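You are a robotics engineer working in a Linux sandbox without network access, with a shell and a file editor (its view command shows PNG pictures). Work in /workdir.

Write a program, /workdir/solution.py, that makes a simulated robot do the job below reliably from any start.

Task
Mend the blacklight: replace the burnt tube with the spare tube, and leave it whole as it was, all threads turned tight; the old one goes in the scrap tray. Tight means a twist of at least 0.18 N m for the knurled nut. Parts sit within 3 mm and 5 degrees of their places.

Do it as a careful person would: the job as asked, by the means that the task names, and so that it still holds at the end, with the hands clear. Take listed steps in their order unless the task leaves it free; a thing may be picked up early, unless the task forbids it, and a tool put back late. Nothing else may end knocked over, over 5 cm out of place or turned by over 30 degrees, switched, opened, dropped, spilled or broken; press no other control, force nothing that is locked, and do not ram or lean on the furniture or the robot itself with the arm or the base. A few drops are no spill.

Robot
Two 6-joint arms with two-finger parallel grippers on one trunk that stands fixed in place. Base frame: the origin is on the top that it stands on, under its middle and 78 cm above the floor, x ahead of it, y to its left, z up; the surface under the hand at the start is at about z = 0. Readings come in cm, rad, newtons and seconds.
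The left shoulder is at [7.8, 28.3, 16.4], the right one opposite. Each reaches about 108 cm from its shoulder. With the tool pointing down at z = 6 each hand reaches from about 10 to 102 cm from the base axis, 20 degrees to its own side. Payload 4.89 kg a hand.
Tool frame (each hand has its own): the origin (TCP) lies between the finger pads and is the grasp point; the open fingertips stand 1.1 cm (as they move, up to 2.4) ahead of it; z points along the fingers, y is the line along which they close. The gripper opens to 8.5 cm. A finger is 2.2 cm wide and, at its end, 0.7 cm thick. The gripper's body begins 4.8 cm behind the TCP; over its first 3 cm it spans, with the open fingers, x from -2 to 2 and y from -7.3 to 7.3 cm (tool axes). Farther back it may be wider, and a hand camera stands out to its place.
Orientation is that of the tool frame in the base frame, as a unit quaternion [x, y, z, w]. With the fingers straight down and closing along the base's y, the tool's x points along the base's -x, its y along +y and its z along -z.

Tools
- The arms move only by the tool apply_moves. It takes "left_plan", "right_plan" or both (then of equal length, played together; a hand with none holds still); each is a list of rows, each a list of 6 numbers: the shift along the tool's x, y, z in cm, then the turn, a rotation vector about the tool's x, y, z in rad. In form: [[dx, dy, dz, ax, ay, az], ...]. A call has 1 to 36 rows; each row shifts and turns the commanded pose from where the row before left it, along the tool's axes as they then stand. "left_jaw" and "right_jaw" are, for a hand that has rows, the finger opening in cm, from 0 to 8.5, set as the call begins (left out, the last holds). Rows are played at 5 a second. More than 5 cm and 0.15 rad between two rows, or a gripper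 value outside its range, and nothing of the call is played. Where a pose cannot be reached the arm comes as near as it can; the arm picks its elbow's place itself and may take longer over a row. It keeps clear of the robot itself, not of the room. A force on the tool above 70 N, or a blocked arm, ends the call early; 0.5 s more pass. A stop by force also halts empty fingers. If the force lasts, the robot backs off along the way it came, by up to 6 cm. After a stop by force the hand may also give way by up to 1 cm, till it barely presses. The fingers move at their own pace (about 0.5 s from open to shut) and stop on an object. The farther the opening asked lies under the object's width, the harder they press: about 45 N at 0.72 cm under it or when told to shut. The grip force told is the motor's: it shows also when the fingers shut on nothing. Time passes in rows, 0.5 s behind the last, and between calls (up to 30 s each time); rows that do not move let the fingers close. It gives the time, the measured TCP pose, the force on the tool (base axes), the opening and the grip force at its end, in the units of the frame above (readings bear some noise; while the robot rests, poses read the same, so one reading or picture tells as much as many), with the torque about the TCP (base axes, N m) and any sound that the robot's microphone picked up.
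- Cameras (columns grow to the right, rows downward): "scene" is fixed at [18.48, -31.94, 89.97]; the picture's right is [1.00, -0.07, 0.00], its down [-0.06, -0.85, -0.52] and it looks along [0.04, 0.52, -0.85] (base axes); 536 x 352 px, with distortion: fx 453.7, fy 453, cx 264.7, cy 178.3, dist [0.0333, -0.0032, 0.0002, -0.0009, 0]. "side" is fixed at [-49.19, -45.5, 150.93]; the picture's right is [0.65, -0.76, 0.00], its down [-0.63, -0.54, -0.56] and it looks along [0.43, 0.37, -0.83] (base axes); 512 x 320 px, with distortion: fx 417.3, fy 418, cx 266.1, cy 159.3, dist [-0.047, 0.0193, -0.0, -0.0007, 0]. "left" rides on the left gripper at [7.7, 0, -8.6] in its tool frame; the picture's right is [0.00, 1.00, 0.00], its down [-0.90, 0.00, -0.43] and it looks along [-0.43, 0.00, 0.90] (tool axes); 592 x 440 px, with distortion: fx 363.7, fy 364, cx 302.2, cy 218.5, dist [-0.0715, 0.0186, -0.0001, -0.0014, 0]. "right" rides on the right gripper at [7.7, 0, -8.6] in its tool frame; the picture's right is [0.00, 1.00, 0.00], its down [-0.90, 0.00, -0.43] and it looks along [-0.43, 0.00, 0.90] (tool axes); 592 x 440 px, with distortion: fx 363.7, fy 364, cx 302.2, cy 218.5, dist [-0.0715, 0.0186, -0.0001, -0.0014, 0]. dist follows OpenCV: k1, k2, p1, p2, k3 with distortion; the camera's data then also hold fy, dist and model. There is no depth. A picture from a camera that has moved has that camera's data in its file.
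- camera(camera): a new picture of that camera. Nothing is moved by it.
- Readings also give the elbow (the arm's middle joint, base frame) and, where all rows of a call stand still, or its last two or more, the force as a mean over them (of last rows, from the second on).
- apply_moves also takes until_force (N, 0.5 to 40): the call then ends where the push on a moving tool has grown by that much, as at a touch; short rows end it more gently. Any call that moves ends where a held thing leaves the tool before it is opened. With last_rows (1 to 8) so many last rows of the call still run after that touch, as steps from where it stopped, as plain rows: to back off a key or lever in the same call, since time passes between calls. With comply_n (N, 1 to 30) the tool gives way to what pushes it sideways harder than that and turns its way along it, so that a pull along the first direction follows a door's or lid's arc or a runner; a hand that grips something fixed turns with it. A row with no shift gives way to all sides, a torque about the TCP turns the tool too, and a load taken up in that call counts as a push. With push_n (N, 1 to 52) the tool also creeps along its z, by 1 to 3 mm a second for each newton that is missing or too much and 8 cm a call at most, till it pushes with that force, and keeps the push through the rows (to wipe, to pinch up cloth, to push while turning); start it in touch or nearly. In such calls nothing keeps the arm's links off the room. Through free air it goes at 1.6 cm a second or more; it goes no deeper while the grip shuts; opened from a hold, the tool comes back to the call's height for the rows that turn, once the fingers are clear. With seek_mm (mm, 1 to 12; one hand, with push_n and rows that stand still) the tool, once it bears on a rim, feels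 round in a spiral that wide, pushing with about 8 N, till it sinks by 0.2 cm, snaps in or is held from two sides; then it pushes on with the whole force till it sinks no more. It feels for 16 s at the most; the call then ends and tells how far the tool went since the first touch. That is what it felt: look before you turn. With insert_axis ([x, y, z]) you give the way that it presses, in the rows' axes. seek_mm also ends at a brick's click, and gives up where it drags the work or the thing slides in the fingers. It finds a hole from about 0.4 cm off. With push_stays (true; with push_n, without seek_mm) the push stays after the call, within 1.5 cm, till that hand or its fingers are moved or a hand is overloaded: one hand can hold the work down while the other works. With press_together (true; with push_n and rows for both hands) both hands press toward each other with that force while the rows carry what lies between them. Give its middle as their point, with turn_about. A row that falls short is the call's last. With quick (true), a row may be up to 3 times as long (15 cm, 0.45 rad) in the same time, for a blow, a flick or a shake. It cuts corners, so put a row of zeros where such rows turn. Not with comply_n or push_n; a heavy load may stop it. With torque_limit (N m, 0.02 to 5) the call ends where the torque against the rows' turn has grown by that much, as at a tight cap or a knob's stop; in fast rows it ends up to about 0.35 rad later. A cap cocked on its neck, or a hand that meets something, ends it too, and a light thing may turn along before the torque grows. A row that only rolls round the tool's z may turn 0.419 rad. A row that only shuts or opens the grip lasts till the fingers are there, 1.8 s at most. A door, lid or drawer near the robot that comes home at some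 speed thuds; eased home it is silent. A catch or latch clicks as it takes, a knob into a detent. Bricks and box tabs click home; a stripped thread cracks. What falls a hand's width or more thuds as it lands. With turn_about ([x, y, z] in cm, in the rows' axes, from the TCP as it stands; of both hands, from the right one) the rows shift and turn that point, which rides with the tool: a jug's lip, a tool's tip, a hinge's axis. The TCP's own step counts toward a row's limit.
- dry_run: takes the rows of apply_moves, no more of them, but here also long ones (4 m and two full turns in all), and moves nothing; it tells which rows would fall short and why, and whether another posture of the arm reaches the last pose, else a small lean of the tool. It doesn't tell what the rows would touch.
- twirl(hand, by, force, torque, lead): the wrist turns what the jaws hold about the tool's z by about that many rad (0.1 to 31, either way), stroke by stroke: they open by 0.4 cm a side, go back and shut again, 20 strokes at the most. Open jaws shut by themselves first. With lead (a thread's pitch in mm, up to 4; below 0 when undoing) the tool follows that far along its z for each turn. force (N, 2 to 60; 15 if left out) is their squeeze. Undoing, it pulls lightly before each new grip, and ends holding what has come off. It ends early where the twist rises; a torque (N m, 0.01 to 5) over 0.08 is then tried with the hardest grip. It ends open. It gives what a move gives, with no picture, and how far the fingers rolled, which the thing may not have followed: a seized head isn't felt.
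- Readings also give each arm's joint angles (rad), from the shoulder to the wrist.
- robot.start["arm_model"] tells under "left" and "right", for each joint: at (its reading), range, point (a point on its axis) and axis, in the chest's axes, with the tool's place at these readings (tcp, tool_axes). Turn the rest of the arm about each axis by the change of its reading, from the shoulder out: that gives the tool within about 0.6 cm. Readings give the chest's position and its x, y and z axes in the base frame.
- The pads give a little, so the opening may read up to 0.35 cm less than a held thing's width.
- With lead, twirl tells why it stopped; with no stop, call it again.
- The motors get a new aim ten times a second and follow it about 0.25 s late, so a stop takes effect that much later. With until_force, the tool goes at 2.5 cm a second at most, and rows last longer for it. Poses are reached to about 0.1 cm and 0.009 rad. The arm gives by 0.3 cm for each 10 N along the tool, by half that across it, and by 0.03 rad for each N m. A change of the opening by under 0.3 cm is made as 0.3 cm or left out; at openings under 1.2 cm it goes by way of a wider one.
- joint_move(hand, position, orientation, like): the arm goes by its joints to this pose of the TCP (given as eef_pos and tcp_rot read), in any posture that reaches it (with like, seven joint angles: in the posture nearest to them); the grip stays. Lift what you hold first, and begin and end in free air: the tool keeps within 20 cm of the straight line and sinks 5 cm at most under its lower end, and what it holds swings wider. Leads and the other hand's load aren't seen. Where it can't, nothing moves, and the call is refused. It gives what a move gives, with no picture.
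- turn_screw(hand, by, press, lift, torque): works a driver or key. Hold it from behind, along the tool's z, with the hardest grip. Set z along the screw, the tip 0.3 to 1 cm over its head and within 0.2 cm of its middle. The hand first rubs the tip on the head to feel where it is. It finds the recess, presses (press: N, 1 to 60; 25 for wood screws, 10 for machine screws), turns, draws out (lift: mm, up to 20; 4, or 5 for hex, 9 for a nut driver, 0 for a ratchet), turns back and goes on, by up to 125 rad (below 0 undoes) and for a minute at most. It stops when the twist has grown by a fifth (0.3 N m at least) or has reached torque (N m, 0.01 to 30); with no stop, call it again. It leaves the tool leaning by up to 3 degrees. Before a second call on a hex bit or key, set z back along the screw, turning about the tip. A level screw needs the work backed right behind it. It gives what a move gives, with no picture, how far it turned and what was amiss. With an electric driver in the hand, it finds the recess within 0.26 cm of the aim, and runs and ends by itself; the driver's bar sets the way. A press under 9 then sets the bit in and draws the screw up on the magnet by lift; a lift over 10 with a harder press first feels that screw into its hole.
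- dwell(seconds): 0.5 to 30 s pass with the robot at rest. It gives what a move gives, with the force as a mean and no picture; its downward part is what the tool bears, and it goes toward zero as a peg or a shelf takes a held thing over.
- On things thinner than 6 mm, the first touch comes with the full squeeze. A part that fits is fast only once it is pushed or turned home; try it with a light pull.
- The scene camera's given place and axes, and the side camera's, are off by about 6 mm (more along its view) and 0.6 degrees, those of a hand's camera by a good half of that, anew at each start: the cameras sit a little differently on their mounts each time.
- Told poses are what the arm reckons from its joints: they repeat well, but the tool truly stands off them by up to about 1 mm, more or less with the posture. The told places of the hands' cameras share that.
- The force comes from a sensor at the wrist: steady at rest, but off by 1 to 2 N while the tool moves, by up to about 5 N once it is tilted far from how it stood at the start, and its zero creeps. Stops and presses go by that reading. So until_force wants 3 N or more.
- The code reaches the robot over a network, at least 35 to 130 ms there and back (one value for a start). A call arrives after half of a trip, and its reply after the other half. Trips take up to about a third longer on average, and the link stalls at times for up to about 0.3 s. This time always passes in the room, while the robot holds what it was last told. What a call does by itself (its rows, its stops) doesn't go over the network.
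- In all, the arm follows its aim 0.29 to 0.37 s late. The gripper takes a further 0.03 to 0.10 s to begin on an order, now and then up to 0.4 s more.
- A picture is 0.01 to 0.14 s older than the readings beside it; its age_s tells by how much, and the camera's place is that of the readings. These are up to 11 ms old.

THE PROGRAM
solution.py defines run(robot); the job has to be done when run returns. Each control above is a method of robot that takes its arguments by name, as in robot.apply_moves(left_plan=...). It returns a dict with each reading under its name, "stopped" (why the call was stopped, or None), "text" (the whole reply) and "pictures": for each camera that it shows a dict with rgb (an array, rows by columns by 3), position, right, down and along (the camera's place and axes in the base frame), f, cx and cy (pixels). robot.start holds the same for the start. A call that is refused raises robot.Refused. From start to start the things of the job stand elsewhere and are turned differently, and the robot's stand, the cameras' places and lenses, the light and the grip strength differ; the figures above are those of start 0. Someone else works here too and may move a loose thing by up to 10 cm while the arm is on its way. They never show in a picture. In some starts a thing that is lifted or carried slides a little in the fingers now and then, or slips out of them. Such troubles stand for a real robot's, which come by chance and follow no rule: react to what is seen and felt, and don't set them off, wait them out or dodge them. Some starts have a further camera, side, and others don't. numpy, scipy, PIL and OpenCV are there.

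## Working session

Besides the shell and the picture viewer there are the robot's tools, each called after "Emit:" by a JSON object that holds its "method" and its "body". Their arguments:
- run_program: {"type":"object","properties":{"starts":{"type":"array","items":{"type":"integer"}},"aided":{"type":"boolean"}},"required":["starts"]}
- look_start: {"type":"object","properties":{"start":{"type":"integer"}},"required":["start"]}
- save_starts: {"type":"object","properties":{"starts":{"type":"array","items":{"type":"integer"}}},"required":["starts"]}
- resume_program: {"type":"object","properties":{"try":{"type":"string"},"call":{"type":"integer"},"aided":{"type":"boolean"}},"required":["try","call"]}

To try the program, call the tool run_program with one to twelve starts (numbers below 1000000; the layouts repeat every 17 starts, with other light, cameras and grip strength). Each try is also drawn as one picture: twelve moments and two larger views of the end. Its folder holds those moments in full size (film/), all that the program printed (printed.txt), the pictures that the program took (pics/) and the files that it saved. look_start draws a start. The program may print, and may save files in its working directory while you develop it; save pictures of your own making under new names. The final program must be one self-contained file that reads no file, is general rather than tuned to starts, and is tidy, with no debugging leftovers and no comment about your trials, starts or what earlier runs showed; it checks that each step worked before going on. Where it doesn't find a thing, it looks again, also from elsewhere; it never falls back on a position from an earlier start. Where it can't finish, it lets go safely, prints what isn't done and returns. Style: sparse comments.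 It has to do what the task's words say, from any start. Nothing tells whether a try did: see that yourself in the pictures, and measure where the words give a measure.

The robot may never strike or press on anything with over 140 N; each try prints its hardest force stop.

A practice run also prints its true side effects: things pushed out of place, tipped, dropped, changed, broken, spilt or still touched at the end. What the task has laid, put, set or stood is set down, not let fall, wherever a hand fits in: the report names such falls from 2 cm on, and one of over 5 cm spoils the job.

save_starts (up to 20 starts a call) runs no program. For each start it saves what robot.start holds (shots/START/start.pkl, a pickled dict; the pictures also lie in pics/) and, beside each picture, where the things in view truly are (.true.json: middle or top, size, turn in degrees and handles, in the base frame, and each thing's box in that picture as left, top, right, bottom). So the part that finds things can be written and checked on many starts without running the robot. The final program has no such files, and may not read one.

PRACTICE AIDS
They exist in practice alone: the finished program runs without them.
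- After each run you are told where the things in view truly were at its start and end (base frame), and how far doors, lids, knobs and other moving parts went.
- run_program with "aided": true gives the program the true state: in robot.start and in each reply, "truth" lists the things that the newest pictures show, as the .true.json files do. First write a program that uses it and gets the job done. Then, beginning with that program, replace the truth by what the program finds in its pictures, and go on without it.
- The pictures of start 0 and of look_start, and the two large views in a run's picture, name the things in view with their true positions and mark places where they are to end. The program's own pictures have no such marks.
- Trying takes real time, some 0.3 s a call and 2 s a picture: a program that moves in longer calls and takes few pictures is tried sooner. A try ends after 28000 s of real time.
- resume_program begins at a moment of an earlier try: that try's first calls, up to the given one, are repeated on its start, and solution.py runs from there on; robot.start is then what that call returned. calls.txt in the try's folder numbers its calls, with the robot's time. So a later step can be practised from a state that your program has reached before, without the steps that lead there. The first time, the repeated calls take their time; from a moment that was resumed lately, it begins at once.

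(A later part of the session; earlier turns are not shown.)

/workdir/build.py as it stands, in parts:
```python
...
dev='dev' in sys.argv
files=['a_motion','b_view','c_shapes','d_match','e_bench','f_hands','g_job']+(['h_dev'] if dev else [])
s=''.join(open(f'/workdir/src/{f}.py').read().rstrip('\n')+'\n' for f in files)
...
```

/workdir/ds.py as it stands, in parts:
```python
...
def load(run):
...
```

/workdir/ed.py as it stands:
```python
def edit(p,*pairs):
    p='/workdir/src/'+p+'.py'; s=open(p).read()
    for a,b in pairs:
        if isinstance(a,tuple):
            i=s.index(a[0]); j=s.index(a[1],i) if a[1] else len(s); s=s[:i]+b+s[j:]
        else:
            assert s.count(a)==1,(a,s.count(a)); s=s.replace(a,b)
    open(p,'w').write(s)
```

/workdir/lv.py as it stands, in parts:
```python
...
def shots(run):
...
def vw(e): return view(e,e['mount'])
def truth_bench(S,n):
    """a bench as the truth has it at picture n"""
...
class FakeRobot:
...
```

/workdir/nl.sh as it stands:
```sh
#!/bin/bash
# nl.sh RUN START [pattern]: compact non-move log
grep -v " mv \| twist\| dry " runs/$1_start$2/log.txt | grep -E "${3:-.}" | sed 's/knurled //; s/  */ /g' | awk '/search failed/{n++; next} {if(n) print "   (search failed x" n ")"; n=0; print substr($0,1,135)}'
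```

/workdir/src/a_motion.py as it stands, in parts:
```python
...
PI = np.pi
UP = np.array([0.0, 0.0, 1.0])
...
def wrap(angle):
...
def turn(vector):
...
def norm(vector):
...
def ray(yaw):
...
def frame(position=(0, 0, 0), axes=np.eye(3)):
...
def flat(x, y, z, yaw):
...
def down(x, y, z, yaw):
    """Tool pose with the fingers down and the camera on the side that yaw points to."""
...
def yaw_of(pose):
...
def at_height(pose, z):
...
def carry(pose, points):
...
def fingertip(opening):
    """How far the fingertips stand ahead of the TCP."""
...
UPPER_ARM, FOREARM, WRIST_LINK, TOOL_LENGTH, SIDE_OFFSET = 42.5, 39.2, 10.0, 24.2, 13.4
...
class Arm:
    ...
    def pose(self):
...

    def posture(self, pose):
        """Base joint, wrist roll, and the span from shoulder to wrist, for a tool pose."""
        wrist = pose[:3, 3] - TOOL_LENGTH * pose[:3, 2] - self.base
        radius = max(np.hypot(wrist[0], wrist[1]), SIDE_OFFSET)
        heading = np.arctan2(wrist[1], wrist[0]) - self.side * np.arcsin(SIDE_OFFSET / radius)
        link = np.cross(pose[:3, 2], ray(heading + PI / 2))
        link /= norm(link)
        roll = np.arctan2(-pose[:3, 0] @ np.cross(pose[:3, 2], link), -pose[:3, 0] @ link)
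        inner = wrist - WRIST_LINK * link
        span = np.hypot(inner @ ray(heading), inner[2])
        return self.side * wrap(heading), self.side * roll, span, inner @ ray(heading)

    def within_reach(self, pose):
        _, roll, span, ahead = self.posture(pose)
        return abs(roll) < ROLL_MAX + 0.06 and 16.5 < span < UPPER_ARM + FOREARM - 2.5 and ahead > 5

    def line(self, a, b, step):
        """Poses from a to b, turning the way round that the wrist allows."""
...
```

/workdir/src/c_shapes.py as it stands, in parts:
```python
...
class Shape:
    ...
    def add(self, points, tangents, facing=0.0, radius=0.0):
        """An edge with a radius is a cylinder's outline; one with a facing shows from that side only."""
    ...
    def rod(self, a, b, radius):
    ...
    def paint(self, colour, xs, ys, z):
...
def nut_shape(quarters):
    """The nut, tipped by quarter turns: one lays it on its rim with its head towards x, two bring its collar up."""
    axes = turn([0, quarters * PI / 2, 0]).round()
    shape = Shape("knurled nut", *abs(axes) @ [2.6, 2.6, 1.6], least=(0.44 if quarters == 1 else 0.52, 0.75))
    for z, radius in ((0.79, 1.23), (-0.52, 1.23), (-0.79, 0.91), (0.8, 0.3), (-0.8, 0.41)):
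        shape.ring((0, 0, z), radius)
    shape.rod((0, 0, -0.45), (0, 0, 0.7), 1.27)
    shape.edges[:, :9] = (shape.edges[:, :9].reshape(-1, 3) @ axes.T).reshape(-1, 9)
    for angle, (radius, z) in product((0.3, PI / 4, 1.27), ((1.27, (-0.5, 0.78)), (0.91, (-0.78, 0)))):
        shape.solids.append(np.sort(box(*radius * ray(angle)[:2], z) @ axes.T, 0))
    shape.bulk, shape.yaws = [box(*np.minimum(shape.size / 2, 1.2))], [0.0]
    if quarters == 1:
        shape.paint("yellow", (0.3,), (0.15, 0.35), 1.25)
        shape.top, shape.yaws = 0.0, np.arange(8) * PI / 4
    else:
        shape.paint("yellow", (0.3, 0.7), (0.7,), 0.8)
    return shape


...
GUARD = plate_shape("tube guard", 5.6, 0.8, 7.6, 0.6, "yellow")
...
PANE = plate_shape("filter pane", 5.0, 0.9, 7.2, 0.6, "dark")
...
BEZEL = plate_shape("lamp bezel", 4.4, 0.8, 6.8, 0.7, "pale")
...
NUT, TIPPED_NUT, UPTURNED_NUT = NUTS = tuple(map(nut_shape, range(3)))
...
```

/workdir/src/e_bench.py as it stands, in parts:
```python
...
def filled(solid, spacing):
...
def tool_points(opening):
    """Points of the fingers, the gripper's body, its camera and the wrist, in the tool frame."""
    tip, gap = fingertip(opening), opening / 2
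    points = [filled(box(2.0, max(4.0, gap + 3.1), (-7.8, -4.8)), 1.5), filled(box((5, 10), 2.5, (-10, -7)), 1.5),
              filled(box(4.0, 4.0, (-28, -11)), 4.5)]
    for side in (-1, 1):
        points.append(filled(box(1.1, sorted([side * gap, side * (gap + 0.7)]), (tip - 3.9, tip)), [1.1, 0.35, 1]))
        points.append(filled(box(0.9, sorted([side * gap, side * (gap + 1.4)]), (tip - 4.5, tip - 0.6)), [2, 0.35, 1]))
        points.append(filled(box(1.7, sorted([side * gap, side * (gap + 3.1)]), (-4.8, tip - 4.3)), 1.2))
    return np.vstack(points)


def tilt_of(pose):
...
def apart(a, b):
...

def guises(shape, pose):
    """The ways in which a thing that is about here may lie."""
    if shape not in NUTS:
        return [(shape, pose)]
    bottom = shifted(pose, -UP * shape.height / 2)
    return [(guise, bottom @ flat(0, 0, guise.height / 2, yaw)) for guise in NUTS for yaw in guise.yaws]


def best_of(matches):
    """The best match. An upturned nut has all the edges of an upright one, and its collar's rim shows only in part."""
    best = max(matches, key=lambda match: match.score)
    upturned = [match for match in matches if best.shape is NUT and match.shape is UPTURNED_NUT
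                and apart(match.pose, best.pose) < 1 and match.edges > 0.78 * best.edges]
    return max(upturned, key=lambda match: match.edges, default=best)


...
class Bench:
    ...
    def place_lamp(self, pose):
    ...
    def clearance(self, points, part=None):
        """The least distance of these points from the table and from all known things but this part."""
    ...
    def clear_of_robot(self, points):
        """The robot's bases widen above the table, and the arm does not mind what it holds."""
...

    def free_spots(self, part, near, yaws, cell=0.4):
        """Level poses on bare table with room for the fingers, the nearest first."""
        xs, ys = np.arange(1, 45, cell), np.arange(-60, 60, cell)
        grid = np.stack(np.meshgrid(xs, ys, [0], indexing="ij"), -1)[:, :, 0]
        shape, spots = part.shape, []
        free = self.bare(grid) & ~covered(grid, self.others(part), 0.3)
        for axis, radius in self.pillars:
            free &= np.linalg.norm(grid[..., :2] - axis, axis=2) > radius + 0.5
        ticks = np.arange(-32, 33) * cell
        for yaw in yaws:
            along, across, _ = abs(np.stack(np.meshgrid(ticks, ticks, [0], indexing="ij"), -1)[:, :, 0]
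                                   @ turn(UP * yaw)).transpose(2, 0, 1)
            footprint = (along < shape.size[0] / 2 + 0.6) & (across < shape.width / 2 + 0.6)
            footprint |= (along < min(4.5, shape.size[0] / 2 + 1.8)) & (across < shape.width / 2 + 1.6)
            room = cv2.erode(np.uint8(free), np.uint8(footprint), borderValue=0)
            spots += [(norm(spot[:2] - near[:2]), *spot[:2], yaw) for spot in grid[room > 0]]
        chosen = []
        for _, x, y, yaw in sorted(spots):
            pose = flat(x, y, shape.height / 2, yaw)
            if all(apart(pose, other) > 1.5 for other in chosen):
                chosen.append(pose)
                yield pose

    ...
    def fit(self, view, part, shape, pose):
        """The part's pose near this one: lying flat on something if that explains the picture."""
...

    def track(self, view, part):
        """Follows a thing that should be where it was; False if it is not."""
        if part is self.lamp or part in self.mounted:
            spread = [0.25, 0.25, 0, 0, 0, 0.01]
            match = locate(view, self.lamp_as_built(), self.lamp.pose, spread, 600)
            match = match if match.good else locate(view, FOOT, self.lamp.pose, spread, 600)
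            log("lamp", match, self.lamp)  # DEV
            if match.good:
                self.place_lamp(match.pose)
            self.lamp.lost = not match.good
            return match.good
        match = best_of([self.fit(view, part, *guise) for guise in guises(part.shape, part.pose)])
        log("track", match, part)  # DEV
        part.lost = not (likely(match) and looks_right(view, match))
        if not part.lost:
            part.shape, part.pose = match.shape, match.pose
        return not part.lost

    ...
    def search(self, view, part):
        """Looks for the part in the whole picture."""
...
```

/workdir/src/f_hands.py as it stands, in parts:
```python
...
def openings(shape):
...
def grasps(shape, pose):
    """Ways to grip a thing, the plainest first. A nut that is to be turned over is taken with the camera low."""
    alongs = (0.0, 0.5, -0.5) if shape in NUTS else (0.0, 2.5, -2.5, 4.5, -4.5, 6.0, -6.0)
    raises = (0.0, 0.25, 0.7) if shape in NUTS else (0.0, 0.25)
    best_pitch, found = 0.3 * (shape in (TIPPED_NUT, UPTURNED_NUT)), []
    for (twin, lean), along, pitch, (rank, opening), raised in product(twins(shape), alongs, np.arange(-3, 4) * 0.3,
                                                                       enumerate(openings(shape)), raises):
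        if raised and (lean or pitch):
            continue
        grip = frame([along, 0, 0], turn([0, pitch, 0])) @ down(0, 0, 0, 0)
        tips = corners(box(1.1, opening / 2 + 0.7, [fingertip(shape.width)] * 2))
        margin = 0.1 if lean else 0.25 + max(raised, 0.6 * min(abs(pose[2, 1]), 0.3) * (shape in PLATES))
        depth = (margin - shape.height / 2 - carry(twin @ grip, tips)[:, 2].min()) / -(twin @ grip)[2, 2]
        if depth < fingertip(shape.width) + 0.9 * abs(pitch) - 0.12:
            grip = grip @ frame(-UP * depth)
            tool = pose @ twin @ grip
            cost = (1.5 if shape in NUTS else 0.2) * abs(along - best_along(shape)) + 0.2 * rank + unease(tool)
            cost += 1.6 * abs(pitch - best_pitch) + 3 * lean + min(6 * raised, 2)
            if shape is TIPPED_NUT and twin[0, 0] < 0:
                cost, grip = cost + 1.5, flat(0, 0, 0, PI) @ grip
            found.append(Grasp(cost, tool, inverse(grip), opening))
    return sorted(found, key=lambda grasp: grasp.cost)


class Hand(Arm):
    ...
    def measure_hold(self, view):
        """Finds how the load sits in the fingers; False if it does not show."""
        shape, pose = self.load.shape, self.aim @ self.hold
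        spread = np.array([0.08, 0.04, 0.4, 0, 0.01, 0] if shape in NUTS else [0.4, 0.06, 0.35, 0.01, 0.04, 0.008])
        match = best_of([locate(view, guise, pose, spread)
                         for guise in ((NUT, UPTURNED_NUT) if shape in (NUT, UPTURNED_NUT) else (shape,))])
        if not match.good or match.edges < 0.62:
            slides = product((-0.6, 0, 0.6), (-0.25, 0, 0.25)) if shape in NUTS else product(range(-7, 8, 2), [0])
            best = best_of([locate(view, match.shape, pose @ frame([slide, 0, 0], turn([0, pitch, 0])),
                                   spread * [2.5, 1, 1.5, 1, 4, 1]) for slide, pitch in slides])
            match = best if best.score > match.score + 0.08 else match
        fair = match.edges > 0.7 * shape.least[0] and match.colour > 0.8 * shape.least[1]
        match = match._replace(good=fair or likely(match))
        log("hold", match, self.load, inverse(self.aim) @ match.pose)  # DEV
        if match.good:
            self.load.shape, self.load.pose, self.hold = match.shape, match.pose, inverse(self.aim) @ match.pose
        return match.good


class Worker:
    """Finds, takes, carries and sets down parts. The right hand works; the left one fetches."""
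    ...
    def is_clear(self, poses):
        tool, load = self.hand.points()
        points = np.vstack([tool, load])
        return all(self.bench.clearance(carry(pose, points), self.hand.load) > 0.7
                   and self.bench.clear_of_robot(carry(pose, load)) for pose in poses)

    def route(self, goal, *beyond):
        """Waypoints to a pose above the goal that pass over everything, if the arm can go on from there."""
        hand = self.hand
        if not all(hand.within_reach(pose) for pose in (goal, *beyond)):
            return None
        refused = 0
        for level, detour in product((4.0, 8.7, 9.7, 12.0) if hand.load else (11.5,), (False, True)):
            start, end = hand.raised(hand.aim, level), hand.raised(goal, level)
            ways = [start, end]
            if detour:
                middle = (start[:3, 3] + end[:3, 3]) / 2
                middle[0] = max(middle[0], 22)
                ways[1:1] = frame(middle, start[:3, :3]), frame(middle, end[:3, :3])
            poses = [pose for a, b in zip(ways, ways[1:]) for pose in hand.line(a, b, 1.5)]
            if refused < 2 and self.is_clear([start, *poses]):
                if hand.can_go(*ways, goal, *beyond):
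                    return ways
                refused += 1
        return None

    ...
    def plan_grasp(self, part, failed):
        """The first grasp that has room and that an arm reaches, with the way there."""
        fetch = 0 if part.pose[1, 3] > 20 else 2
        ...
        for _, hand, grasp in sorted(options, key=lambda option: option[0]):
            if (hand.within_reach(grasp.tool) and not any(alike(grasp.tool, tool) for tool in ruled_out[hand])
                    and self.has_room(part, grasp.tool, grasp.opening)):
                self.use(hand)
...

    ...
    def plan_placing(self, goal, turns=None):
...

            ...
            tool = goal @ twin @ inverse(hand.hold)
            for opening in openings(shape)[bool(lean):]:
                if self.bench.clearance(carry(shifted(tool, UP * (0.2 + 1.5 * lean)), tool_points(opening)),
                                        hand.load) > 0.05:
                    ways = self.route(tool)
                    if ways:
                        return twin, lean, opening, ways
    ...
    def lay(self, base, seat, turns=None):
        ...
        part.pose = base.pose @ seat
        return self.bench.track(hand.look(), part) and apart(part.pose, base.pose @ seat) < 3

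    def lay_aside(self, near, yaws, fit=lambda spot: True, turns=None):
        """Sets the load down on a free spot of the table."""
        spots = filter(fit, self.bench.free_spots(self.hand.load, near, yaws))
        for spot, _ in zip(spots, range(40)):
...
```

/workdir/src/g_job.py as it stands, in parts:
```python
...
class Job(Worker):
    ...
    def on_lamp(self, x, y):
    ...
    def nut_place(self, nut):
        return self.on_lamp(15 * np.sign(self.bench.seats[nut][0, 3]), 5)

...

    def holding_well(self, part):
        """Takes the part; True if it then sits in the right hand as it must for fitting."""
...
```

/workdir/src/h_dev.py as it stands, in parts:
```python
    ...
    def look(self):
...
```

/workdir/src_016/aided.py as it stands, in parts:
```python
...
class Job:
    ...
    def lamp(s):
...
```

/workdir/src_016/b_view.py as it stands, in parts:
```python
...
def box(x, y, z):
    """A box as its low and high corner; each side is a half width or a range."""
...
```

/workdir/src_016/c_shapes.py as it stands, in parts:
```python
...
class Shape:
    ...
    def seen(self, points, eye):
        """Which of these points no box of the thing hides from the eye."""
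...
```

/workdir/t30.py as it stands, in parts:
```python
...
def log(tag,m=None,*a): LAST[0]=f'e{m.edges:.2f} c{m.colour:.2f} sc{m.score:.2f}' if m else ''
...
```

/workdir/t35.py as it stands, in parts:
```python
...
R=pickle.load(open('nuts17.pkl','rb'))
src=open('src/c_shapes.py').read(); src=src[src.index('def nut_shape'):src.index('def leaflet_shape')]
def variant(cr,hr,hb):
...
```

```bash
cd /workdir; echo == 9; sed -n '/FUZZ/,$p' runs/018_start9/log.txt | cut -c1-190 | head -30; echo == 7;  sed -n '/TURN UP/,$p' runs/018_start7/log.txt | cut -c1-330 | head -6; echo == 0; grep " dry " runs/018_start0/log.txt | cut -c1-330 | head -4
```

```text
== 9
 103.8 FUZZ DROP knurled nut [12.82 -5.5   9.5 ] 1.512 6.910
 109.5    mv r [12.38 -7.82 11.5 ] y-77 e[0.01 0.01 0.01] F[ 0.3 -0.1 -0.4] T[0.   0.04 0.  ] o2.28 g0.1  
 109.5 SLIP
 112.2    mv r [13.99 -7.79 26.02] y0 e[-0.01  0.02  0.02] F[ 0.23 -0.29  0.65] T[-0.05  0.06  0.  ] o8.52 g0.1  
 112.2 search knurled nut/U #12 ok e0.82 c0.97 s1.00 at [13.9  -8.11  0.8 ] y0.0 t0.0 ERR [-0.   -0.21 -0.2 ] 0.0 tt17
 112.2 grasp knurled nut right 0.000 3.700 [ 0.   -0.    1.87]
 118.9    mv r [13.83 -8.12 14.04] y-90 e[-0.06 -0.01  0.03] F[0.56 0.   0.14] T[0.09 0.03 0.02] o3.72 g0.2  
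 118.9 track knurled nut/U #13 ok e0.65 c0.97 s1.00 at [13.92 -8.11  0.8 ] y0.0 t0.0 ERR [ 0.02 -0.21 -0.2 ] 0.0 tt17
 121.3    mv r [13.9  -8.12  5.69] y-90 e[-0.01 -0.01  0.01] F[ 0.3 -0.1  0.5] T[0.   0.03 0.01] o3.72 g0.0  
 123.6    mv r [13.91 -8.09  2.68] y-90 e[-0.01  0.01  0.01] F[ 0.6 -0.4  0.3] T[ 0.05  0.08 -0.01] o3.72 g0.1  
 125.0    mv r [13.91 -8.09  2.68] y-90 e[-0.    0.01  0.  ] F[ 0.7  -0.29  0.42] T[ 0.02  0.06 -0.01] o2.52 g18.3  
 126.3    mv r [13.91 -8.09  6.64] y-90 e[-0.    0.01 -0.03] F[ 0.3 -0.1 -0.8] T[ 0.01  0.04 -0.01] o2.52 g18.0  
 126.3 hold knurled nut/U #14 ok e0.73 c0.97 s0.63 at [13.92 -8.11  5.19] y-90.0 t13.3 ERR [ 0.02 -0.21  0.19] -0.0 tt16 rel [ 0.01 -0.01  1.47]
 126.3 TROUBLE there is no room to set the knurled nut down
 132.7    mv r [13.91 -8.09  2.63] y-90 e[-0.    0.01  0.  ] F[ 0.3 -0.4  0.9] T[0.05 0.05 0.  ] o2.52 g17.3 STOP stopped in row 12 (right hand): the force on the tool changed by as much as 
 133.8    mv r [13.91 -8.09  2.63] y-90 e[-0.    0.01  0.  ] F[ 0.47 -0.39  0.58] T[0.05 0.09 0.  ] o3.16 g0.0  
 135.9    mv r [13.87 -8.14 14.02] y-90 e[-0.03 -0.04  0.02] F[ 0.3 -0.2 -0.4] T[ 0.02  0.02 -0.01] o3.16 g0.1  
 137.0    mv r [13.87 -8.13 14.01] y-90 e[-0.03 -0.02  0.  ] F[ 0.38 -0.17 -0.34] T[ 0.01  0.03 -0.01] o3.96 g0.1  
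 138.7    mv r [14.   -8.11 29.98] y-90 e[ 0.08 -0.   -0.02] F[ 0.6  0.  -0.2] T[-0.01  0.09 -0.01] o3.96 g0.1  
== 7
 151.3 TURN UP knurled nut 1 [ 0.    0.27 -0.  ]
 156.9    mv r [ 20.98 -12.23  11.3 ] y-90 e[-0.   -0.03 -0.02] F[1.1 1.9 0.3] T[ 0.02  0.12 -0.06] o2.56 g18.2  
 156.9 hold knurled nut/T #18 ok e0.70 c0.97 s0.74 at [ 21.03 -14.09  10.29] y-90.0 t15.4 ERR [0.13 0.01 0.09] 0.0 tt106 rel [ 0.14 -0.05  2.14]
 158.8    mv r [ 21.13 -12.     4.52] y-88 e[0.18 0.12 0.39] F[ 8.5  1.5 18.7] T[ 1.06  1.39 -0.46] o2.56 g17.8  
 159.9    mv r [ 21.2  -12.03   4.41] y-87 e[0. 0. 0.] F[4.  1.7 0.9] T[ 0.05  0.23 -0.17] o2.56 g17.6 STOP stopped in row 2 (right hand): the force on the tool changed by as much as was asked; the 
 161.0    mv r [ 21.18 -12.01   4.46] y-87 e[-0.02  0.02  0.05] F[4.48 1.54 1.46] T[ 0.01  0.25 -0.26] o3.08 g0.0  
== 0
 309.0    dry r [14.73 43.67  2.89] z[ 0.27  0.12 -0.96] y-156 n25 'right hand would fall short: row 13, 14, 15, 16, 17, 18, 19, 20, 21, 22, 23, 24, 25 (row 13: the arm would meet the other arm; short by 0.7 cm and 0.105 rad; no clear posture reaches the last pose from here)'
 309.0    dry r [14.73 43.67  2.89] z[ 0.27  0.12 -0.96] y-156 n30 'right hand would fall short: row 26, 27, 28, 29, 30 (row 26: the arm would meet the other arm; short by 3.2 cm and 0.0 rad; no clear posture reaches the last pose from here)'
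 309.0    dry r [14.59 43.85  3.05] z[ 0.32  0.01 -0.95] y-154 n25 'right hand would fall short: row 13, 14, 15, 16, 17, 18, 19, 20, 21, 22, 23, 24, 25 (row 13: the arm would meet the other arm; short by 0.9 cm and 0.122 rad; no clear posture reaches the last pose from here)'
 309.0    dry r [14.59 43.85  3.05] z[ 0.32  0.01 -0.95] y-154 n30 'right hand would fall short: row 25, 26, 27, 28, 29, 30 (row 25: the arm would meet the other arm; short by 0.4 cm and 0.0 rad; no clear posture reaches the last pose from here)'
```

```bash
cd /workdir && f(){ sed 's/knurled //; s/  */ /g' | cut -c1-${1:-170}; }; for s in 5 6; do echo == $s; grep -B5 -A1 "over 70\|above 70\|force on the tool r\|blocked\|exceed" runs/018_start$s/log.txt | f | head -24; done; grep -h STOP runs/018_start[56]/log.txt | sed 's/.*STOP//' | cut -c1-100 | sed 's/row [0-9]*//' | sort | uniq -c
```

```text
== 5
== 6
      2  
      7  stopped in  (right hand): the force on the tool changed by as much as was asked; the 
      1  stopped in  (right hand): the held thing left the tool; the commanded pose is now the
      1  stops so far: 1, the hardest at 105 N
      1  stops so far: 1, the hardest at 105 N | stopped in  (right hand): the force on the to
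      2  stops so far: 1, the hardest at 70 N | stopped in  (right hand): the force on the too
      1  stops so far: 2, the hardest at 105 N
      5  stops so far: 2, the hardest at 105 N | stopped in  (right hand): the force on the to
      2  the right forearm leant on something, up to 70 N | hardest press of base, trunk or arm so 
      1  the right forearm leant on something, up to 89 N | hardest press of base, trunk or arm so 
```

```bash
cd /workdir && for s in 2 8 13; do echo == $s; ./nl.sh 018 $s | sed -n '/FUZZ/,$p' | grep -v "leaflet\|SLIP\|lamp black\|STEP" | tail -14; done
```

```text
== 2
 330.8 track nut/I #38 ok e0.53 c0.76 s1.00 at [20.67 20.38 0.8 ] y0.0 t0.0 ERR [-0.03 -0.02 0. ] -0.0 tt180
 335.2 MISSED nut
 336.5 track nut/I #39 ok e0.53 c0.77 s1.00 at [20.68 20.41 0.8 ] y0.0 t0.0 ERR [-0.02 0.01 0. ] -0.0 tt180
 336.5 grasp nut right 0.188 3.700 [-0. -0. 2.19]
 339.4 track nut/T #40 ok e0.50 c0.97 s1.00 at [20.31 20.54 1.3 ] y156.6 t0.0 ERR [-0.39 0.14 0.5 ] -0.0 tt180
 339.4 grasp nut right 0.198 3.700 [-0. -0. 1.66]
 341.9 track nut/I #41 BAD e0.51 c0.82 s1.00 at [20.68 20.41 0.8 ] y156.6 t0.0 ERR [-0.02 0.01 0. ] -0.0 tt180
 349.7 search nut/U #42 ok e0.86 c0.97 s1.00 at [20.7 20.41 0.8 ] y0.0 t0.0 ERR [-0. 0.01 0. ] -0.0 tt180
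 349.7 track spare tube #42 ok e0.66 c0.80 s1.00 at [16.38 29.84 0.8 ] y141.1 t0.0 ERR [-0.02 0.04 0. ] 0.1 tt0
 349.7 grasp nut right 0.000 3.700 [ 0. -0. 1.87]
 356.2 track nut/I #43 ok e0.66 c0.97 s1.00 at [20.66 20.39 0.8 ] y0.0 t0.0 ERR [-0.04 -0.01 0. ] -0.0 tt180
 356.2 grasp nut right 0.188 3.700 [-0. -0. 2.19]
 361.7 track nut/I #44 BAD e0.52 c0.85 s1.00 at [20.67 20.37 0.8 ] y0.0 t0.0 ERR [-0.03 -0.03 0. ] -0.0 tt180
 361.7 TROUBLE the nut could not be gripped
== 8
 292.4 grasp nut right 0.501 3.700 [ 0. -0. 2.19]
 298.7 track nut/T #26 ok e0.47 c0.97 s1.00 at [20.03 27.95 1.3 ] y-112.8 t0.0 ERR [0.03 0.45 0.1 ] -0.0 tt47
 298.7 grasp nut right 1.020 3.700 [ 0. -0. 1.66]
 302.0 track nut/I #27 BAD e0.37 c0.97 s1.00 at [19.8 27.51 0.8 ] y-112.8 t0.0 ERR [-0.2 0.01 -0.4 ] -0.0 tt47
 307.5 search nut/U #28 ok e0.61 c0.97 s1.00 at [19.87 27.53 0.8 ] y0.0 t0.0 ERR [-0.13 0.03 -0.4 ] 0.0 tt47
 307.5 grasp nut right 0.491 3.700 [ 0. -0. 2.19]
 315.6 track nut/T #29 ok e0.45 c0.97 s1.00 at [20.01 28.12 1.3 ] y86.6 t0.0 ERR [0.01 0.62 0.1 ] -0.0 tt47
 315.6 grasp nut right 0.328 3.700 [-0. -0. 1.66]
 323.3 track nut/T #30 ok e0.52 c0.95 s1.00 at [19.8 27.52 1.3 ] y52.5 t0.0 ERR [-0.2 0.02 0.1 ] -0.0 tt47
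 323.3 grasp nut right 1.152 3.700 [ 0. -0. 2.17]
 335.2 track nut/T #31 ok e0.56 c0.97 s1.00 at [19.79 27.51 1.3 ] y55.7 t0.0 ERR [-0.21 0.01 0.1 ] -0.0 tt47
 342.9 hold nut/T #32 ok e0.49 c0.97 s0.66 at [19.8 27.52 10.24] y55.7 t14.9 ERR [-0.1 0.02 0.14] -0.0 tt39 rel [ 0. -0.01 2.25]
 342.9 TURN UP nut 0 [-0. 0.27 -0. ]
 356.9 TROUBLE there is no room to set the nut down
== 13
 136.7 grasp nut right 1.424 3.700 [-0. -0. 2.48]
 141.9 track nut/T #18 ok e0.76 c0.97 s1.00 at [ 24.77 -22.16 1.3 ] y-115.0 t0.0 ERR [-0.03 0.14 0. ] 0.0 tt90
 148.8 hold nut/T #19 ok e0.49 c0.96 s0.65 at [ 24.69 -22.1 5.69] y-115.0 t21.8 ERR [-0.01 0.2 -0.01] -0.0 tt90 rel [-0.03 0.07 2.53]
 148.8 TURN UP nut 0 [ 0. 0.27 -0. ]
 158.1 search nut/T #20 ok e0.55 c0.97 s1.00 at [ 31.87 -10.58 1.3 ] y-5.9 t0.0 ERR [-0.03 0.22 0. ] 0.0 tt90
 158.1 grasp nut right 2.337 3.700 [ 0.41 -0. 2.19]
 164.2 track nut/T #21 ok e0.52 c0.97 s1.00 at [ 31.95 -10.62 1.3 ] y82.8 t0.0 ERR [0.05 0.18 0. ] -0.0 tt90
 164.2 NO GRASP nut
 171.6 search nut/T #23 ok e0.61 c0.97 s1.00 at [ 31.85 -10.52 1.3 ] y-8.1 t0.0 ERR [-0.05 0.28 0. ] 0.0 tt90
 171.6 grasp nut right 2.333 3.700 [ 0.41 -0. 2.19]
 177.8 track nut/T #24 ok e0.54 c0.97 s1.00 at [ 31.91 -10.51 1.3 ] y-9.2 t0.0 ERR [0.01 0.29 0. ] 0.0 tt90
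 184.6 hold nut/T #25 ok e0.56 c0.97 s0.72 at [ 31.9 -10.51 5.55] y-9.2 t2.8 ERR [0.1 0.09 0.25] 0.0 tt90 rel [0.56 0. 1.96]
 184.6 TURN UP nut 0 [-0. 0.92 -0. ]
 184.6 TROUBLE there is no room to set the nut down
```

```bash
cd /workdir && f(){ sed 's/knurled //; s/  */ /g' | cut -c1-${1:-150}; }; for s in 5 6; do echo == $s; grep -m1 -B4 -A2 "leant" runs/018_start$s/log.txt | f ; done; echo; grep -B4 -A1 "leant on something, up to 89" runs/018_start6/log.txt | f; grep -A3 "leant" runs/018_start6/printed.txt runs/018_start6/calls.txt | head -5;  sed -n '/148.8 TURN/,/158.1 search/p' runs/018_start13/log.txt | f 200; sed -n '/342.9 TURN/,$p' runs/018_start8/log.txt | f 260 | head -4
```

```text
== 5
== 6
 407.1 hold nut/I #50 ok e0.66 c0.74 s0.71 at [14.06 31.02 4.85] y-90.0 t0.1 ERR [-0.04 -0.08 0.05] 0.0 tt180 rel [ 0.02 -0.01 1.83]
 407.1 TURN UP nut 1 [-0. 0.37 0. ]
 415.3 mv r [22.17 25.95 14.15] y90 e[-0.04 0.06 0. ] F[-0.1 1.8 -1.8] T[ 0.08 0.08 -0.04] o2.51 g17.0 stops so far: 2, the hardest at 105 N
 415.3 hold nut/T #51 ok e0.63 c0.97 s0.71 at [22.15 27.63 13.53] y90.0 t21.0 ERR [-0.05 -0.07 0.13] 0.0 tt111 rel [ 0.05 -0.05 1.84]
 418.0 mv r [21.14 25.89 8.82] y91 e[0. 0. 0.] F[-0.7 1.8 -1.9] T[ 0.11 0.07 -0.11] o2.51 g16.8 STOP the right forearm leant on something, up to 89 N 
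 418.0 TURN UP nut 0 [-0. 1.94 0. ]
 420.1 mv r [21.08 26.29 9.52] y91 e[0. 0. 0.] F[-0.4 1.6 -1.6] T[ 0.09 0.06 -0.09] o2.51 g17.4 STOP the right forearm leant on something, up to 70 N 

 407.1 hold nut/I #50 ok e0.66 c0.74 s0.71 at [14.06 31.02 4.85] y-90.0 t0.1 ERR [-0.04 -0.08 0.05] 0.0 tt180 rel [ 0.02 -0.01 1.83]
 407.1 TURN UP nut 1 [-0. 0.37 0. ]
 415.3 mv r [22.17 25.95 14.15] y90 e[-0.04 0.06 0. ] F[-0.1 1.8 -1.8] T[ 0.08 0.08 -0.04] o2.51 g17.0 stops so far: 2, the hardest at 105 N
 415.3 hold nut/T #51 ok e0.63 c0.97 s0.71 at [22.15 27.63 13.53] y90.0 t21.0 ERR [-0.05 -0.07 0.13] 0.0 tt111 rel [ 0.05 -0.05 1.84]
 418.0 mv r [21.14 25.89 8.82] y91 e[0. 0. 0.] F[-0.7 1.8 -1.9] T[ 0.11 0.07 -0.11] o2.51 g16.8 STOP the right forearm leant on something, up to 89 N 
 418.0 TURN UP nut 0 [-0. 1.94 0. ]
 148.8 TURN UP nut 0 [ 0. 0.27 -0. ]
 153.0 mv r [ 26.29 -21.86 6.48] y-90 e[ 0.02 0.02 -0.03] F[1.9 0.9 1.3] T[ 0.15 0.14 -0.22] o2.29 g0.0 STOP stopped in row 15 (right hand): the held thing left the tool; the commanded pose is now th
 153.0 SLIP
 158.1 mv r [ 27.26 -24. 26.03] y-0 e[0.05 0. 0.02] F[-0.84 -0.36 -0.26] T[ 0.08 -0.08 -0.02] o8.53 g0.1 
 158.1 search nut/T #20 ok e0.55 c0.97 s1.00 at [ 31.87 -10.58 1.3 ] y-5.9 t0.0 ERR [-0.03 0.22 0. ] 0.0 tt90
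 342.9 TURN UP nut 0 [-0. 0.27 -0. ]
 342.9 dry r [22.7 29.99 2.61] z[ 0.84 0. -0.54] y-0 n19 "right hand would fall short: row 19 (row 19: the arm would meet the robot's body; short by 0.9 cm and 0.0 rad; no clear posture reaches the last pose from here; it does with the tool turned by [0.0, 0.2
 342.9 dry r [22.7 29.99 2.61] z[ 0.84 0. -0.54] y-0 n21 "right hand would fall short: row 21 (row 21: the arm would meet the robot's body; short by 0.9 cm and 0.0 rad; no clear posture reaches the last pose from here; it does with the tool turned by [0.0, 0.2
 342.9 dry r [23.9 31.19 2.61] z[ 0.84 0. -0.54] y-0 n18 'right hand would fall short: row 18 (row 18: the arm would meet the other arm; short by 3.7 cm and 0.0 rad; no clear posture reaches the last pose from here; it does with the tool turned by [0.0, 0.262,
```

```bash
cd /workdir && python3 - <<'E'
from ed import edit
edit('a_motion',
(('    def posture(self, pose):','    def within_reach'),'''    def wrist(self, pose):
        """For a tool pose: the arm's heading, the wrist's link, and the joint before it as seen from the shoulder."""
        wrist = pose[:3, 3] - TOOL_LENGTH * pose[:3, 2] - self.base
        radius = max(np.hypot(wrist[0], wrist[1]), SIDE_OFFSET)
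        heading = np.arctan2(wrist[1], wrist[0]) - self.side * np.arcsin(SIDE_OFFSET / radius)
        link = np.cross(pose[:3, 2], ray(heading + PI / 2))
        link /= norm(link)
        return heading, link, wrist - WRIST_LINK * link

    def posture(self, pose):
        """Base joint, wrist roll, and the span from shoulder to wrist, for a tool pose."""
        heading, link, inner = self.wrist(pose)
        roll = np.arctan2(-pose[:3, 0] @ np.cross(pose[:3, 2], link), -pose[:3, 0] @ link)
        return self.side * wrap(heading), self.side * roll, np.hypot(inner @ ray(heading), inner[2]), inner @ ray(heading)

    def wrist_points(self, pose):
        """Points round the wrist's three joints."""
        heading, link, inner = self.wrist(pose)
        joints = inner + [WRIST_LINK * link, 0 * link, -self.side * SIDE_OFFSET * ray(heading + PI / 2)]
        return (self.base + joints[:, None] + 7 * np.vstack([np.eye(3), -np.eye(3)])).reshape(-1, 3)

'''))
edit('c_shapes',
('''    shape.rod((0, 0, -0.45), (0, 0, 0.7), 1.27)
''','''    shape.rod((0, 0, -0.45), (0, 0, 0.7), 1.27)
    for angle in (-0.45, -0.15, 0.15, 0.45) if quarters == 1 else ():
        shape.line(UP * 0.6 - 1.3 * ray(angle), UP * -0.3 - 1.3 * ray(angle))
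'''),('least=(0.44 if quarters == 1 else 0.52, 0.75)','least=(0.48, 0.7)'))
edit('e_bench',
(('    points = [filled(box(2.0, max','    return np.vstack(points)'),'''    points = [filled(box(2.0, 6.5 + 0.17 * gap, (-8.5, -6.2)), 1.5), filled(box((5, 10), 2.5, (-10, -7)), 1.5),
              filled(box(4.0, 4.0, (-20, -8.5)), 4.0)]
    for side in (-1, 1):
        points.append(filled(box(1.1, sorted([side * gap, side * (gap + 0.7)]), (tip - 3.9, tip)), [1.1, 0.35, 1]))
        points.append(filled(box(0.9, sorted([side * gap, side * (gap + 1.4)]), (tip - 4.5, tip - 0.6)), [2, 0.35, 1]))
        points.append(filled(box(1.7, sorted([side * gap, side * (gap + 3.1)]), (-4.8, tip - 4.3)), 1.2))
        points.append(filled(box(1.7, [side * (4.8 + 0.6 * gap)] * 2, (-5.5, -4.5)), 1.2))
'''),
(('def guises(','def best_of'),'''def guises(shape, pose):
    """The ways in which a thing that is about here may lie; a nut may also rest on its collar and its rim."""
    if shape not in NUTS:
        return [(shape, pose)]
    bottom = flat(*pose[:2, 3], pose[2, 3] - shape.height / 2, yaw_of(pose))
    ways = [(guise, bottom @ flat(0, 0, guise.height / 2, yaw)) for guise in NUTS for yaw in guise.yaws]
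    return ways + [(guise, way @ frame(axes=turn([0, -0.75, 0]))) for guise, way in ways if guise is TIPPED_NUT]


'''),
('''    def track(self, view, part):
        """Follows a thing that should be where it was; False if it is not."""''','''    def track(self, view, part, anyhow=False):
        """Follows a thing that should be where it was, or lie anyhow there; False if it is not."""'''),
('''        match = best_of([self.fit(view, part, *guise) for guise in guises(part.shape, part.pose)])
''','''        ways = guises(part.shape, part.pose) if anyhow or part.shape is NUT else [(part.shape, part.pose)]
        match = best_of([self.fit(view, part, *way) for way in ways])
'''),
('def free_spots(self, part, near, yaws, cell=0.4):','def free_spots(self, part, near, yaws, spacing, cell=0.4):'),
('apart(pose, other) > 1.5 for other in chosen','apart(pose, other) > spacing for other in chosen'),
)
edit('f_hands',
('best_pitch, found = 0.3 * (shape','best_pitch, found = 0.6 * (shape'),
('''        if depth < fingertip(shape.width) + 0.9 * abs(pitch) - 0.12:''','''        if depth < fingertip(shape.width) + (-0.2 if shape is TIPPED_NUT else 0.9 * abs(pitch) - 0.12):'''),
('product((-0.6, 0, 0.6), (-0.25, 0, 0.25)) if shape in NUTS else product(range(-7, 8, 2), [0])','product((-0.6, 0, 0.6), np.arange(-3, 4) / 4) if shape in NUTS else product(range(-7, 8, 2), [0])'),
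('''        return all(self.bench.clearance(carry(pose, points), self.hand.load) > 0.7
                   and self.bench.clear_of_robot(carry(pose, load)) for pose in poses)
''','''        return all(self.bench.clearance(np.vstack([carry(pose, points), self.hand.wrist_points(pose)]),
                                        self.hand.load) > 0.7
                   and self.bench.clear_of_robot(carry(pose, load)) for pose in poses)
'''),
('''        if not all(hand.within_reach(pose) for pose in (goal, *beyond)):
''','''        if not all(self.reaches(hand, pose) for pose in (goal, *beyond)):
'''),
('''    def route(self''','''    def reaches(self, hand, pose):
        return hand.within_reach(pose) and self.bench.clearance(hand.wrist_points(pose)) > 1

    def route(self'''),
('if (hand.within_reach(grasp.tool) and not any','if (self.reaches(hand, grasp.tool) and not any'),
(('            for opening in openings(shape)[bool(lean):]:','                    ways = self.route(tool)'),'''            for opening in openings(shape)[bool(lean):]:
                points = carry(tool, tool_points(opening))
                rise = max(0.2 + 1.5 * lean, np.clip(0.1 - points[:, 2].min(), 0, 0.9))
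                if self.bench.clearance(points + UP * rise, hand.load) > 0.05:
'''),
('return self.bench.track(hand.look(), part) and apart','return self.bench.track(hand.look(), part, True) and apart'),
('self.bench.free_spots(self.hand.load, near, yaws))','self.bench.free_spots(self.hand.load, near, yaws, 3.0 if turns else 1.5))'),
)
edit('g_job',
(('        hand = self.hand\n        nut.shape, hand.hold =','    def holding_well'),'''        level = (down(0, 0, 0, 0) @ self.hand.hold)[:3, :3]
        pitch = np.clip(np.arctan2(level[0, 2], level[2, 2]) + PI / 2 - 0.27, 0, 0.85)
        log("TURN UP", None, nut, None, NUTS.index(nut.shape), pitch)  # DEV
        turns = [(flat(0, 0, 0.6, yaw) @ frame(axes=turn([0, -pitch, 0]) @ level), 0.0) for yaw in np.arange(8) * PI / 4]
        end = -np.sign(self.bench.lamp.pose[1, 3] - 2)
        self.lay_aside(self.on_lamp(-17 * end, 5), [0], self.is_handy, turns)

'''),
("self.on_lamp(15 * np.sign(self.bench.seats[nut][0, 3]), 5)","self.on_lamp(14.5 * np.sign(self.bench.seats[nut][0, 3]), 7.5)"),
)
E
cat > t36.py <<'E'
# classification of all sightings of loose nuts in runs 017/018
from t30 import *
import collections
C=collections.Counter()
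for d in sorted(glob.glob('runs/01[78]_start*')):
    S=shots(d[5:]); seen=set()
    for l in open(d+'/log.txt'):
        m=re.search(r'(track|search) knurled nut/. #(\d+) .* at \[(.*?)\].*tt(\d+)',l)
        if m and int(m[4])>20 and (m[1],m[4],m[3][:4]) not in seen:
            seen.add((m[1],m[4],m[3][:4]))
            n=int(m[2]); e=S[n]; near=np.array(m[3].split(),float); p=tr(e,'knurled nut',near); v=vw(e)
            if norm(p[:3,3]-near)>1.5: continue
            b=truth_bench(S,n); nut=min(b.nuts,key=lambda q:apart(q.pose,p)); nut.pose=flat(*p[:2,3],.8,0)
            fs=[b.fit(v,nut,*g) for g in guises(NUT,nut.pose)]; k=best_of(fs)
            print(d[7:],n,m[1][0],f'tt{m[4]} tool{np.degrees(PI-tilt_of(e["tool"])):.0f} ->','UTI'[NUTS.index(k.shape)],int(k.good),f't{np.degrees(tilt_of(k.pose)):.0f} y{np.degrees(yaw_of(k.pose)):.0f}',*[f"{'UTI'[i]}{max((f for f in fs if f.shape is s),key=lambda f:f.score).edges:.2f}" for i,s in enumerate(NUTS)])
E
python3 t36.py | paste - - 
```

```text
7_start0 12 s tt90 tool0 -> T 1 t0 y-89 U0.33 T0.61 I0.26	7_start0 13 t tt90 tool17 -> T 1 t0 y-92 U0.50 T0.71 I0.40
7_start1 21 s tt180 tool0 -> I 1 t0 y0 U0.82 T0.53 I0.66	7_start1 23 s tt180 tool0 -> I 1 t0 y0 U0.85 T0.50 I0.73
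7_start1 49 s tt180 tool0 -> I 1 t0 y0 U0.65 T0.48 I0.53	7_start10 21 s tt143 tool0 -> I 0 t0 y0 U0.52 T0.44 I0.45
7_start10 27 t tt180 tool0 -> I 1 t0 y0 U0.83 T0.41 I0.68	7_start13 14 s tt180 tool0 -> I 1 t0 y0 U0.84 T0.57 I0.78
7_start3 20 s tt180 tool0 -> I 1 t0 y0 U0.82 T0.46 I0.73	7_start3 21 t tt180 tool0 -> I 1 t0 y0 U0.80 T0.34 I0.69
7_start3 24 t tt180 tool2 -> I 1 t0 y0 U0.80 T0.37 I0.69	7_start4 12 s tt180 tool0 -> I 1 t0 y0 U0.90 T0.48 I0.71
7_start4 13 t tt180 tool17 -> I 1 t0 y0 U0.68 T0.39 I0.57	7_start4 20 s tt90 tool0 -> T 1 t0 y77 U0.62 T0.53 I0.55
7_start4 21 t tt90 tool0 -> T 1 t0 y80 U0.54 T0.66 I0.53	7_start6 27 s tt180 tool0 -> I 1 t0 y0 U0.80 T0.42 I0.76
7_start6 28 t tt180 tool17 -> I 1 t0 y0 U0.64 T0.44 I0.68	7_start6 34 s tt180 tool0 -> I 1 t0 y0 U0.78 T0.50 I0.72
7_start7 12 s tt90 tool0 -> T 1 t0 y89 U0.49 T0.59 I0.43	7_start9 12 s tt180 tool0 -> I 1 t0 y0 U0.82 T0.42 I0.66
7_start9 13 t tt180 tool0 -> I 1 t0 y0 U0.82 T0.41 I0.73	7_start9 16 t tt180 tool0 -> I 1 t0 y0 U0.80 T0.37 I0.65
8_start0 20 t tt90 tool55 -> T 1 t0 y-58 U0.43 T0.57 I0.42	8_start0 21 t tt90 tool17 -> T 1 t0 y-58 U0.48 T0.77 I0.34
8_start0 25 s tt180 tool0 -> I 1 t0 y0 U0.83 T0.50 I0.75	8_start0 26 t tt180 tool17 -> I 1 t0 y0 U0.62 T0.47 I0.68
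8_start0 28 s tt44 tool0 -> U 1 t0 y0 U0.62 T0.44 I0.43	8_start0 29 t tt44 tool0 -> U 1 t0 y0 U0.58 T0.69 I0.42
8_start0 36 s tt90 tool0 -> T 1 t0 y-156 U0.54 T0.65 I0.42	8_start0 37 t tt90 tool52 -> T 1 t0 y-155 U0.44 T0.59 I0.41
8_start0 56 s tt90 tool0 -> T 1 t0 y22 U0.45 T0.66 I0.47	8_start0 57 t tt90 tool34 -> T 1 t0 y-155 U0.45 T0.67 I0.33
8_start1 20 s tt90 tool0 -> T 1 t0 y153 U0.46 T0.61 I0.44	8_start1 21 t tt90 tool17 -> T 1 t0 y152 U0.47 T0.75 I0.28
8_start1 25 t tt90 tool58 -> T 1 t0 y168 U0.47 T0.63 I0.46	8_start13 12 s tt180 tool0 -> I 1 t0 y0 U0.61 T0.52 I0.49
8_start13 13 t tt180 tool0 -> I 1 t0 y0 U0.79 T0.45 I0.72	8_start13 17 t tt90 tool55 -> T 1 t0 y-114 U0.39 T0.55 I0.38
8_start13 20 s tt90 tool0 -> T 1 t0 y-6 U0.51 T0.56 I0.49	8_start13 21 t tt90 tool34 -> T 1 t0 y-7 U0.33 T0.56 I0.34
8_start2 26 s tt180 tool0 -> U 1 t0 y0 U0.84 T0.45 I0.64	8_start2 27 t tt180 tool0 -> I 1 t0 y0 U0.84 T0.31 I0.67
8_start2 29 s tt180 tool0 -> U 1 t0 y0 U0.84 T0.45 I0.64	8_start2 33 t tt180 tool17 -> I 1 t0 y0 U0.51 T0.40 I0.50
8_start2 40 t tt180 tool17 -> I 1 t0 y0 U0.49 T0.39 I0.49	8_start3 20 s tt90 tool0 -> T 1 t0 y90 U0.49 T0.59 I0.37
8_start3 21 t tt90 tool17 -> T 1 t0 y84 U0.45 T0.66 I0.29	8_start5 20 s tt180 tool0 -> I 1 t0 y0 U0.87 T0.45 I0.71
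8_start5 21 t tt180 tool17 -> I 1 t0 y0 U0.66 T0.46 I0.65	8_start5 22 s tt180 tool0 -> I 1 t0 y0 U0.85 T0.37 I0.68
8_start6 23 s tt180 tool0 -> U 1 t0 y0 U0.73 T0.51 I0.53	8_start6 24 t tt180 tool0 -> U 1 t0 y0 U0.83 T0.33 I0.64
8_start6 40 s tt180 tool0 -> I 1 t0 y0 U0.80 T0.43 I0.69	8_start6 41 t tt180 tool17 -> I 0 t0 y0 U0.49 T0.32 I0.47
8_start6 48 s tt180 tool0 -> I 1 t0 y0 U0.81 T0.42 I0.64	8_start7 15 s tt180 tool0 -> I 1 t0 y0 U0.81 T0.42 I0.71
8_start7 16 t tt180 tool17 -> I 1 t0 y0 U0.56 T0.44 I0.59	8_start7 19 t tt180 tool55 -> U 1 t0 y0 U0.71 T0.38 I0.52
8_start7 25 s tt90 tool0 -> T 1 t0 y67 U0.46 T0.68 I0.46	8_start7 26 t tt90 tool19 -> T 1 t0 y66 U0.36 T0.75 I0.27
8_start8 22 s tt47 tool0 -> T 1 t43 y100 U0.57 T0.66 I0.44	8_start8 23 t tt47 tool17 -> T 1 t43 y96 U0.46 T0.73 I0.35
8_start8 24 t tt47 tool40 -> T 1 t43 y95 U0.29 T0.79 I0.25	8_start8 25 t tt47 tool40 -> U 1 t0 y0 U0.62 T0.71 I0.40
8_start8 26 t tt47 tool17 -> T 1 t43 y96 U0.35 T0.71 I0.28	8_start8 28 s tt47 tool0 -> T 1 t43 y96 U0.61 T0.75 I0.41
8_start8 31 t tt47 tool23 -> I 0 t0 y0 U0.54 T0.72 I0.47	
```

```bash
cd /workdir && python3 - <<'E'
from ed import edit
edit('c_shapes',('''        shape.paint("yellow", (0.3,), (0.15, 0.35), 1.25)
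''','''        shape.paint("yellow", (0.3,), (0.15, 0.35), 1.25)
        shape.paint("yellow", (0.8,), (0.4, 0.6), 0.4)
'''))
edit('e_bench',('def best_of(matches):','def best_of(matches, share=0.73):'),('0.78 * best.edges','share * best.edges'))
edit('f_hands',('else (shape,))])','else (shape,))], 0.84)'))
E
python3 t36.py | awk '{ok=($4=="tt90"&&$7=="T")||($4=="tt180"&&$7=="I")||(($4=="tt47"||$4=="tt44")&&$7=="T"); if(!ok||$8==0) print; n++} END{print n}'
cat > t37.py <<'E'
# spare grasps in all layouts with the new tool and wrist model
from t30 import *
import json
S=shots('017_start0')
for k in range(17):
    n={}
    for f in glob.glob(f'shots/{k}/pics/*.true.json'):
        x=json.load(open(f)); x=x if isinstance(x,list) else x.get('things',x.get('truth',x))
        for t in x: n[t['name']]=t
    P=lambda t: flat(*t['centre'],np.radians(t['yaw']))
    w=Worker(FakeRobot()); b=w.bench; w.use=lambda h: setattr(w,'hand',h); w.right.aim=down(25,0,42,0); w.left.aim=down(28,22,40,0)
    b.place_lamp(at_height(P(n['tube guard']),0)); b.spare.pose,b.spare.lost=P(n['spare tube']),False
    if 'leaflet' in n: b.leaflet.pose,b.leaflet.lost=at_height(P(n['leaflet']),0),False
    out=[]
    for p in (*b.nuts,*b.plates[::-1],b.burnt):
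        if p not in b.nuts:
            g,_=w.plan_grasp(p,[]); out.append(f'{g.cost:.1f}/{g.opening:.1f}' if g else 'NONE')
        b.mounted.discard(p); p.lost=True
        if p in b.plates: p.lost=False; p.pose=b.lamp.pose@frame([0,9.6,{BEZEL:.4,PANE:1.25,GUARD:2.1}[p.shape]])
    g,_=w.plan_grasp(b.spare,[]); out.append(f'| spare {w.hand.name} {g.cost:.1f}' if g else 'NONE')
    for p in b.plates:
        g,_=w.plan_grasp(p,[]); out.append(f'{g.cost:.1f}/{g.opening:.1f}' if g else 'NONE'); b.mounted.add(p); b.place_lamp(b.lamp.pose)
    print(k,*out)
E
python3 t37.py
```

```text
7_start10 21 s tt143 tool0 -> I 0 t0 y0 U0.52 T0.47 I0.45
8_start0 28 s tt44 tool0 -> U 1 t0 y0 U0.62 T0.62 I0.43
8_start0 29 t tt44 tool0 -> U 1 t0 y0 U0.58 T0.69 I0.42
8_start6 41 t tt180 tool17 -> I 0 t0 y0 U0.49 T0.31 I0.47
8_start7 19 t tt180 tool55 -> U 1 t0 y0 U0.71 T0.37 I0.52
8_start8 25 t tt47 tool40 -> U 1 t0 y0 U0.62 T0.71 I0.40
67Traceback (most recent call last):
  File "/workdir/t37.py", line 17, in <module>
    g,_=w.plan_grasp(p,[]); out.append(f'{g.cost:.1f}/{g.opening:.1f}' if g else 'NONE')
        ~~~~~~~~~~~~^^^^^^
  File "f_hands", line 235, in plan_grasp
  File "f_hands", line 169, in route
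  File "a_motion", line 226, in can_go
NameError: name 'log_dry' is not defined
```

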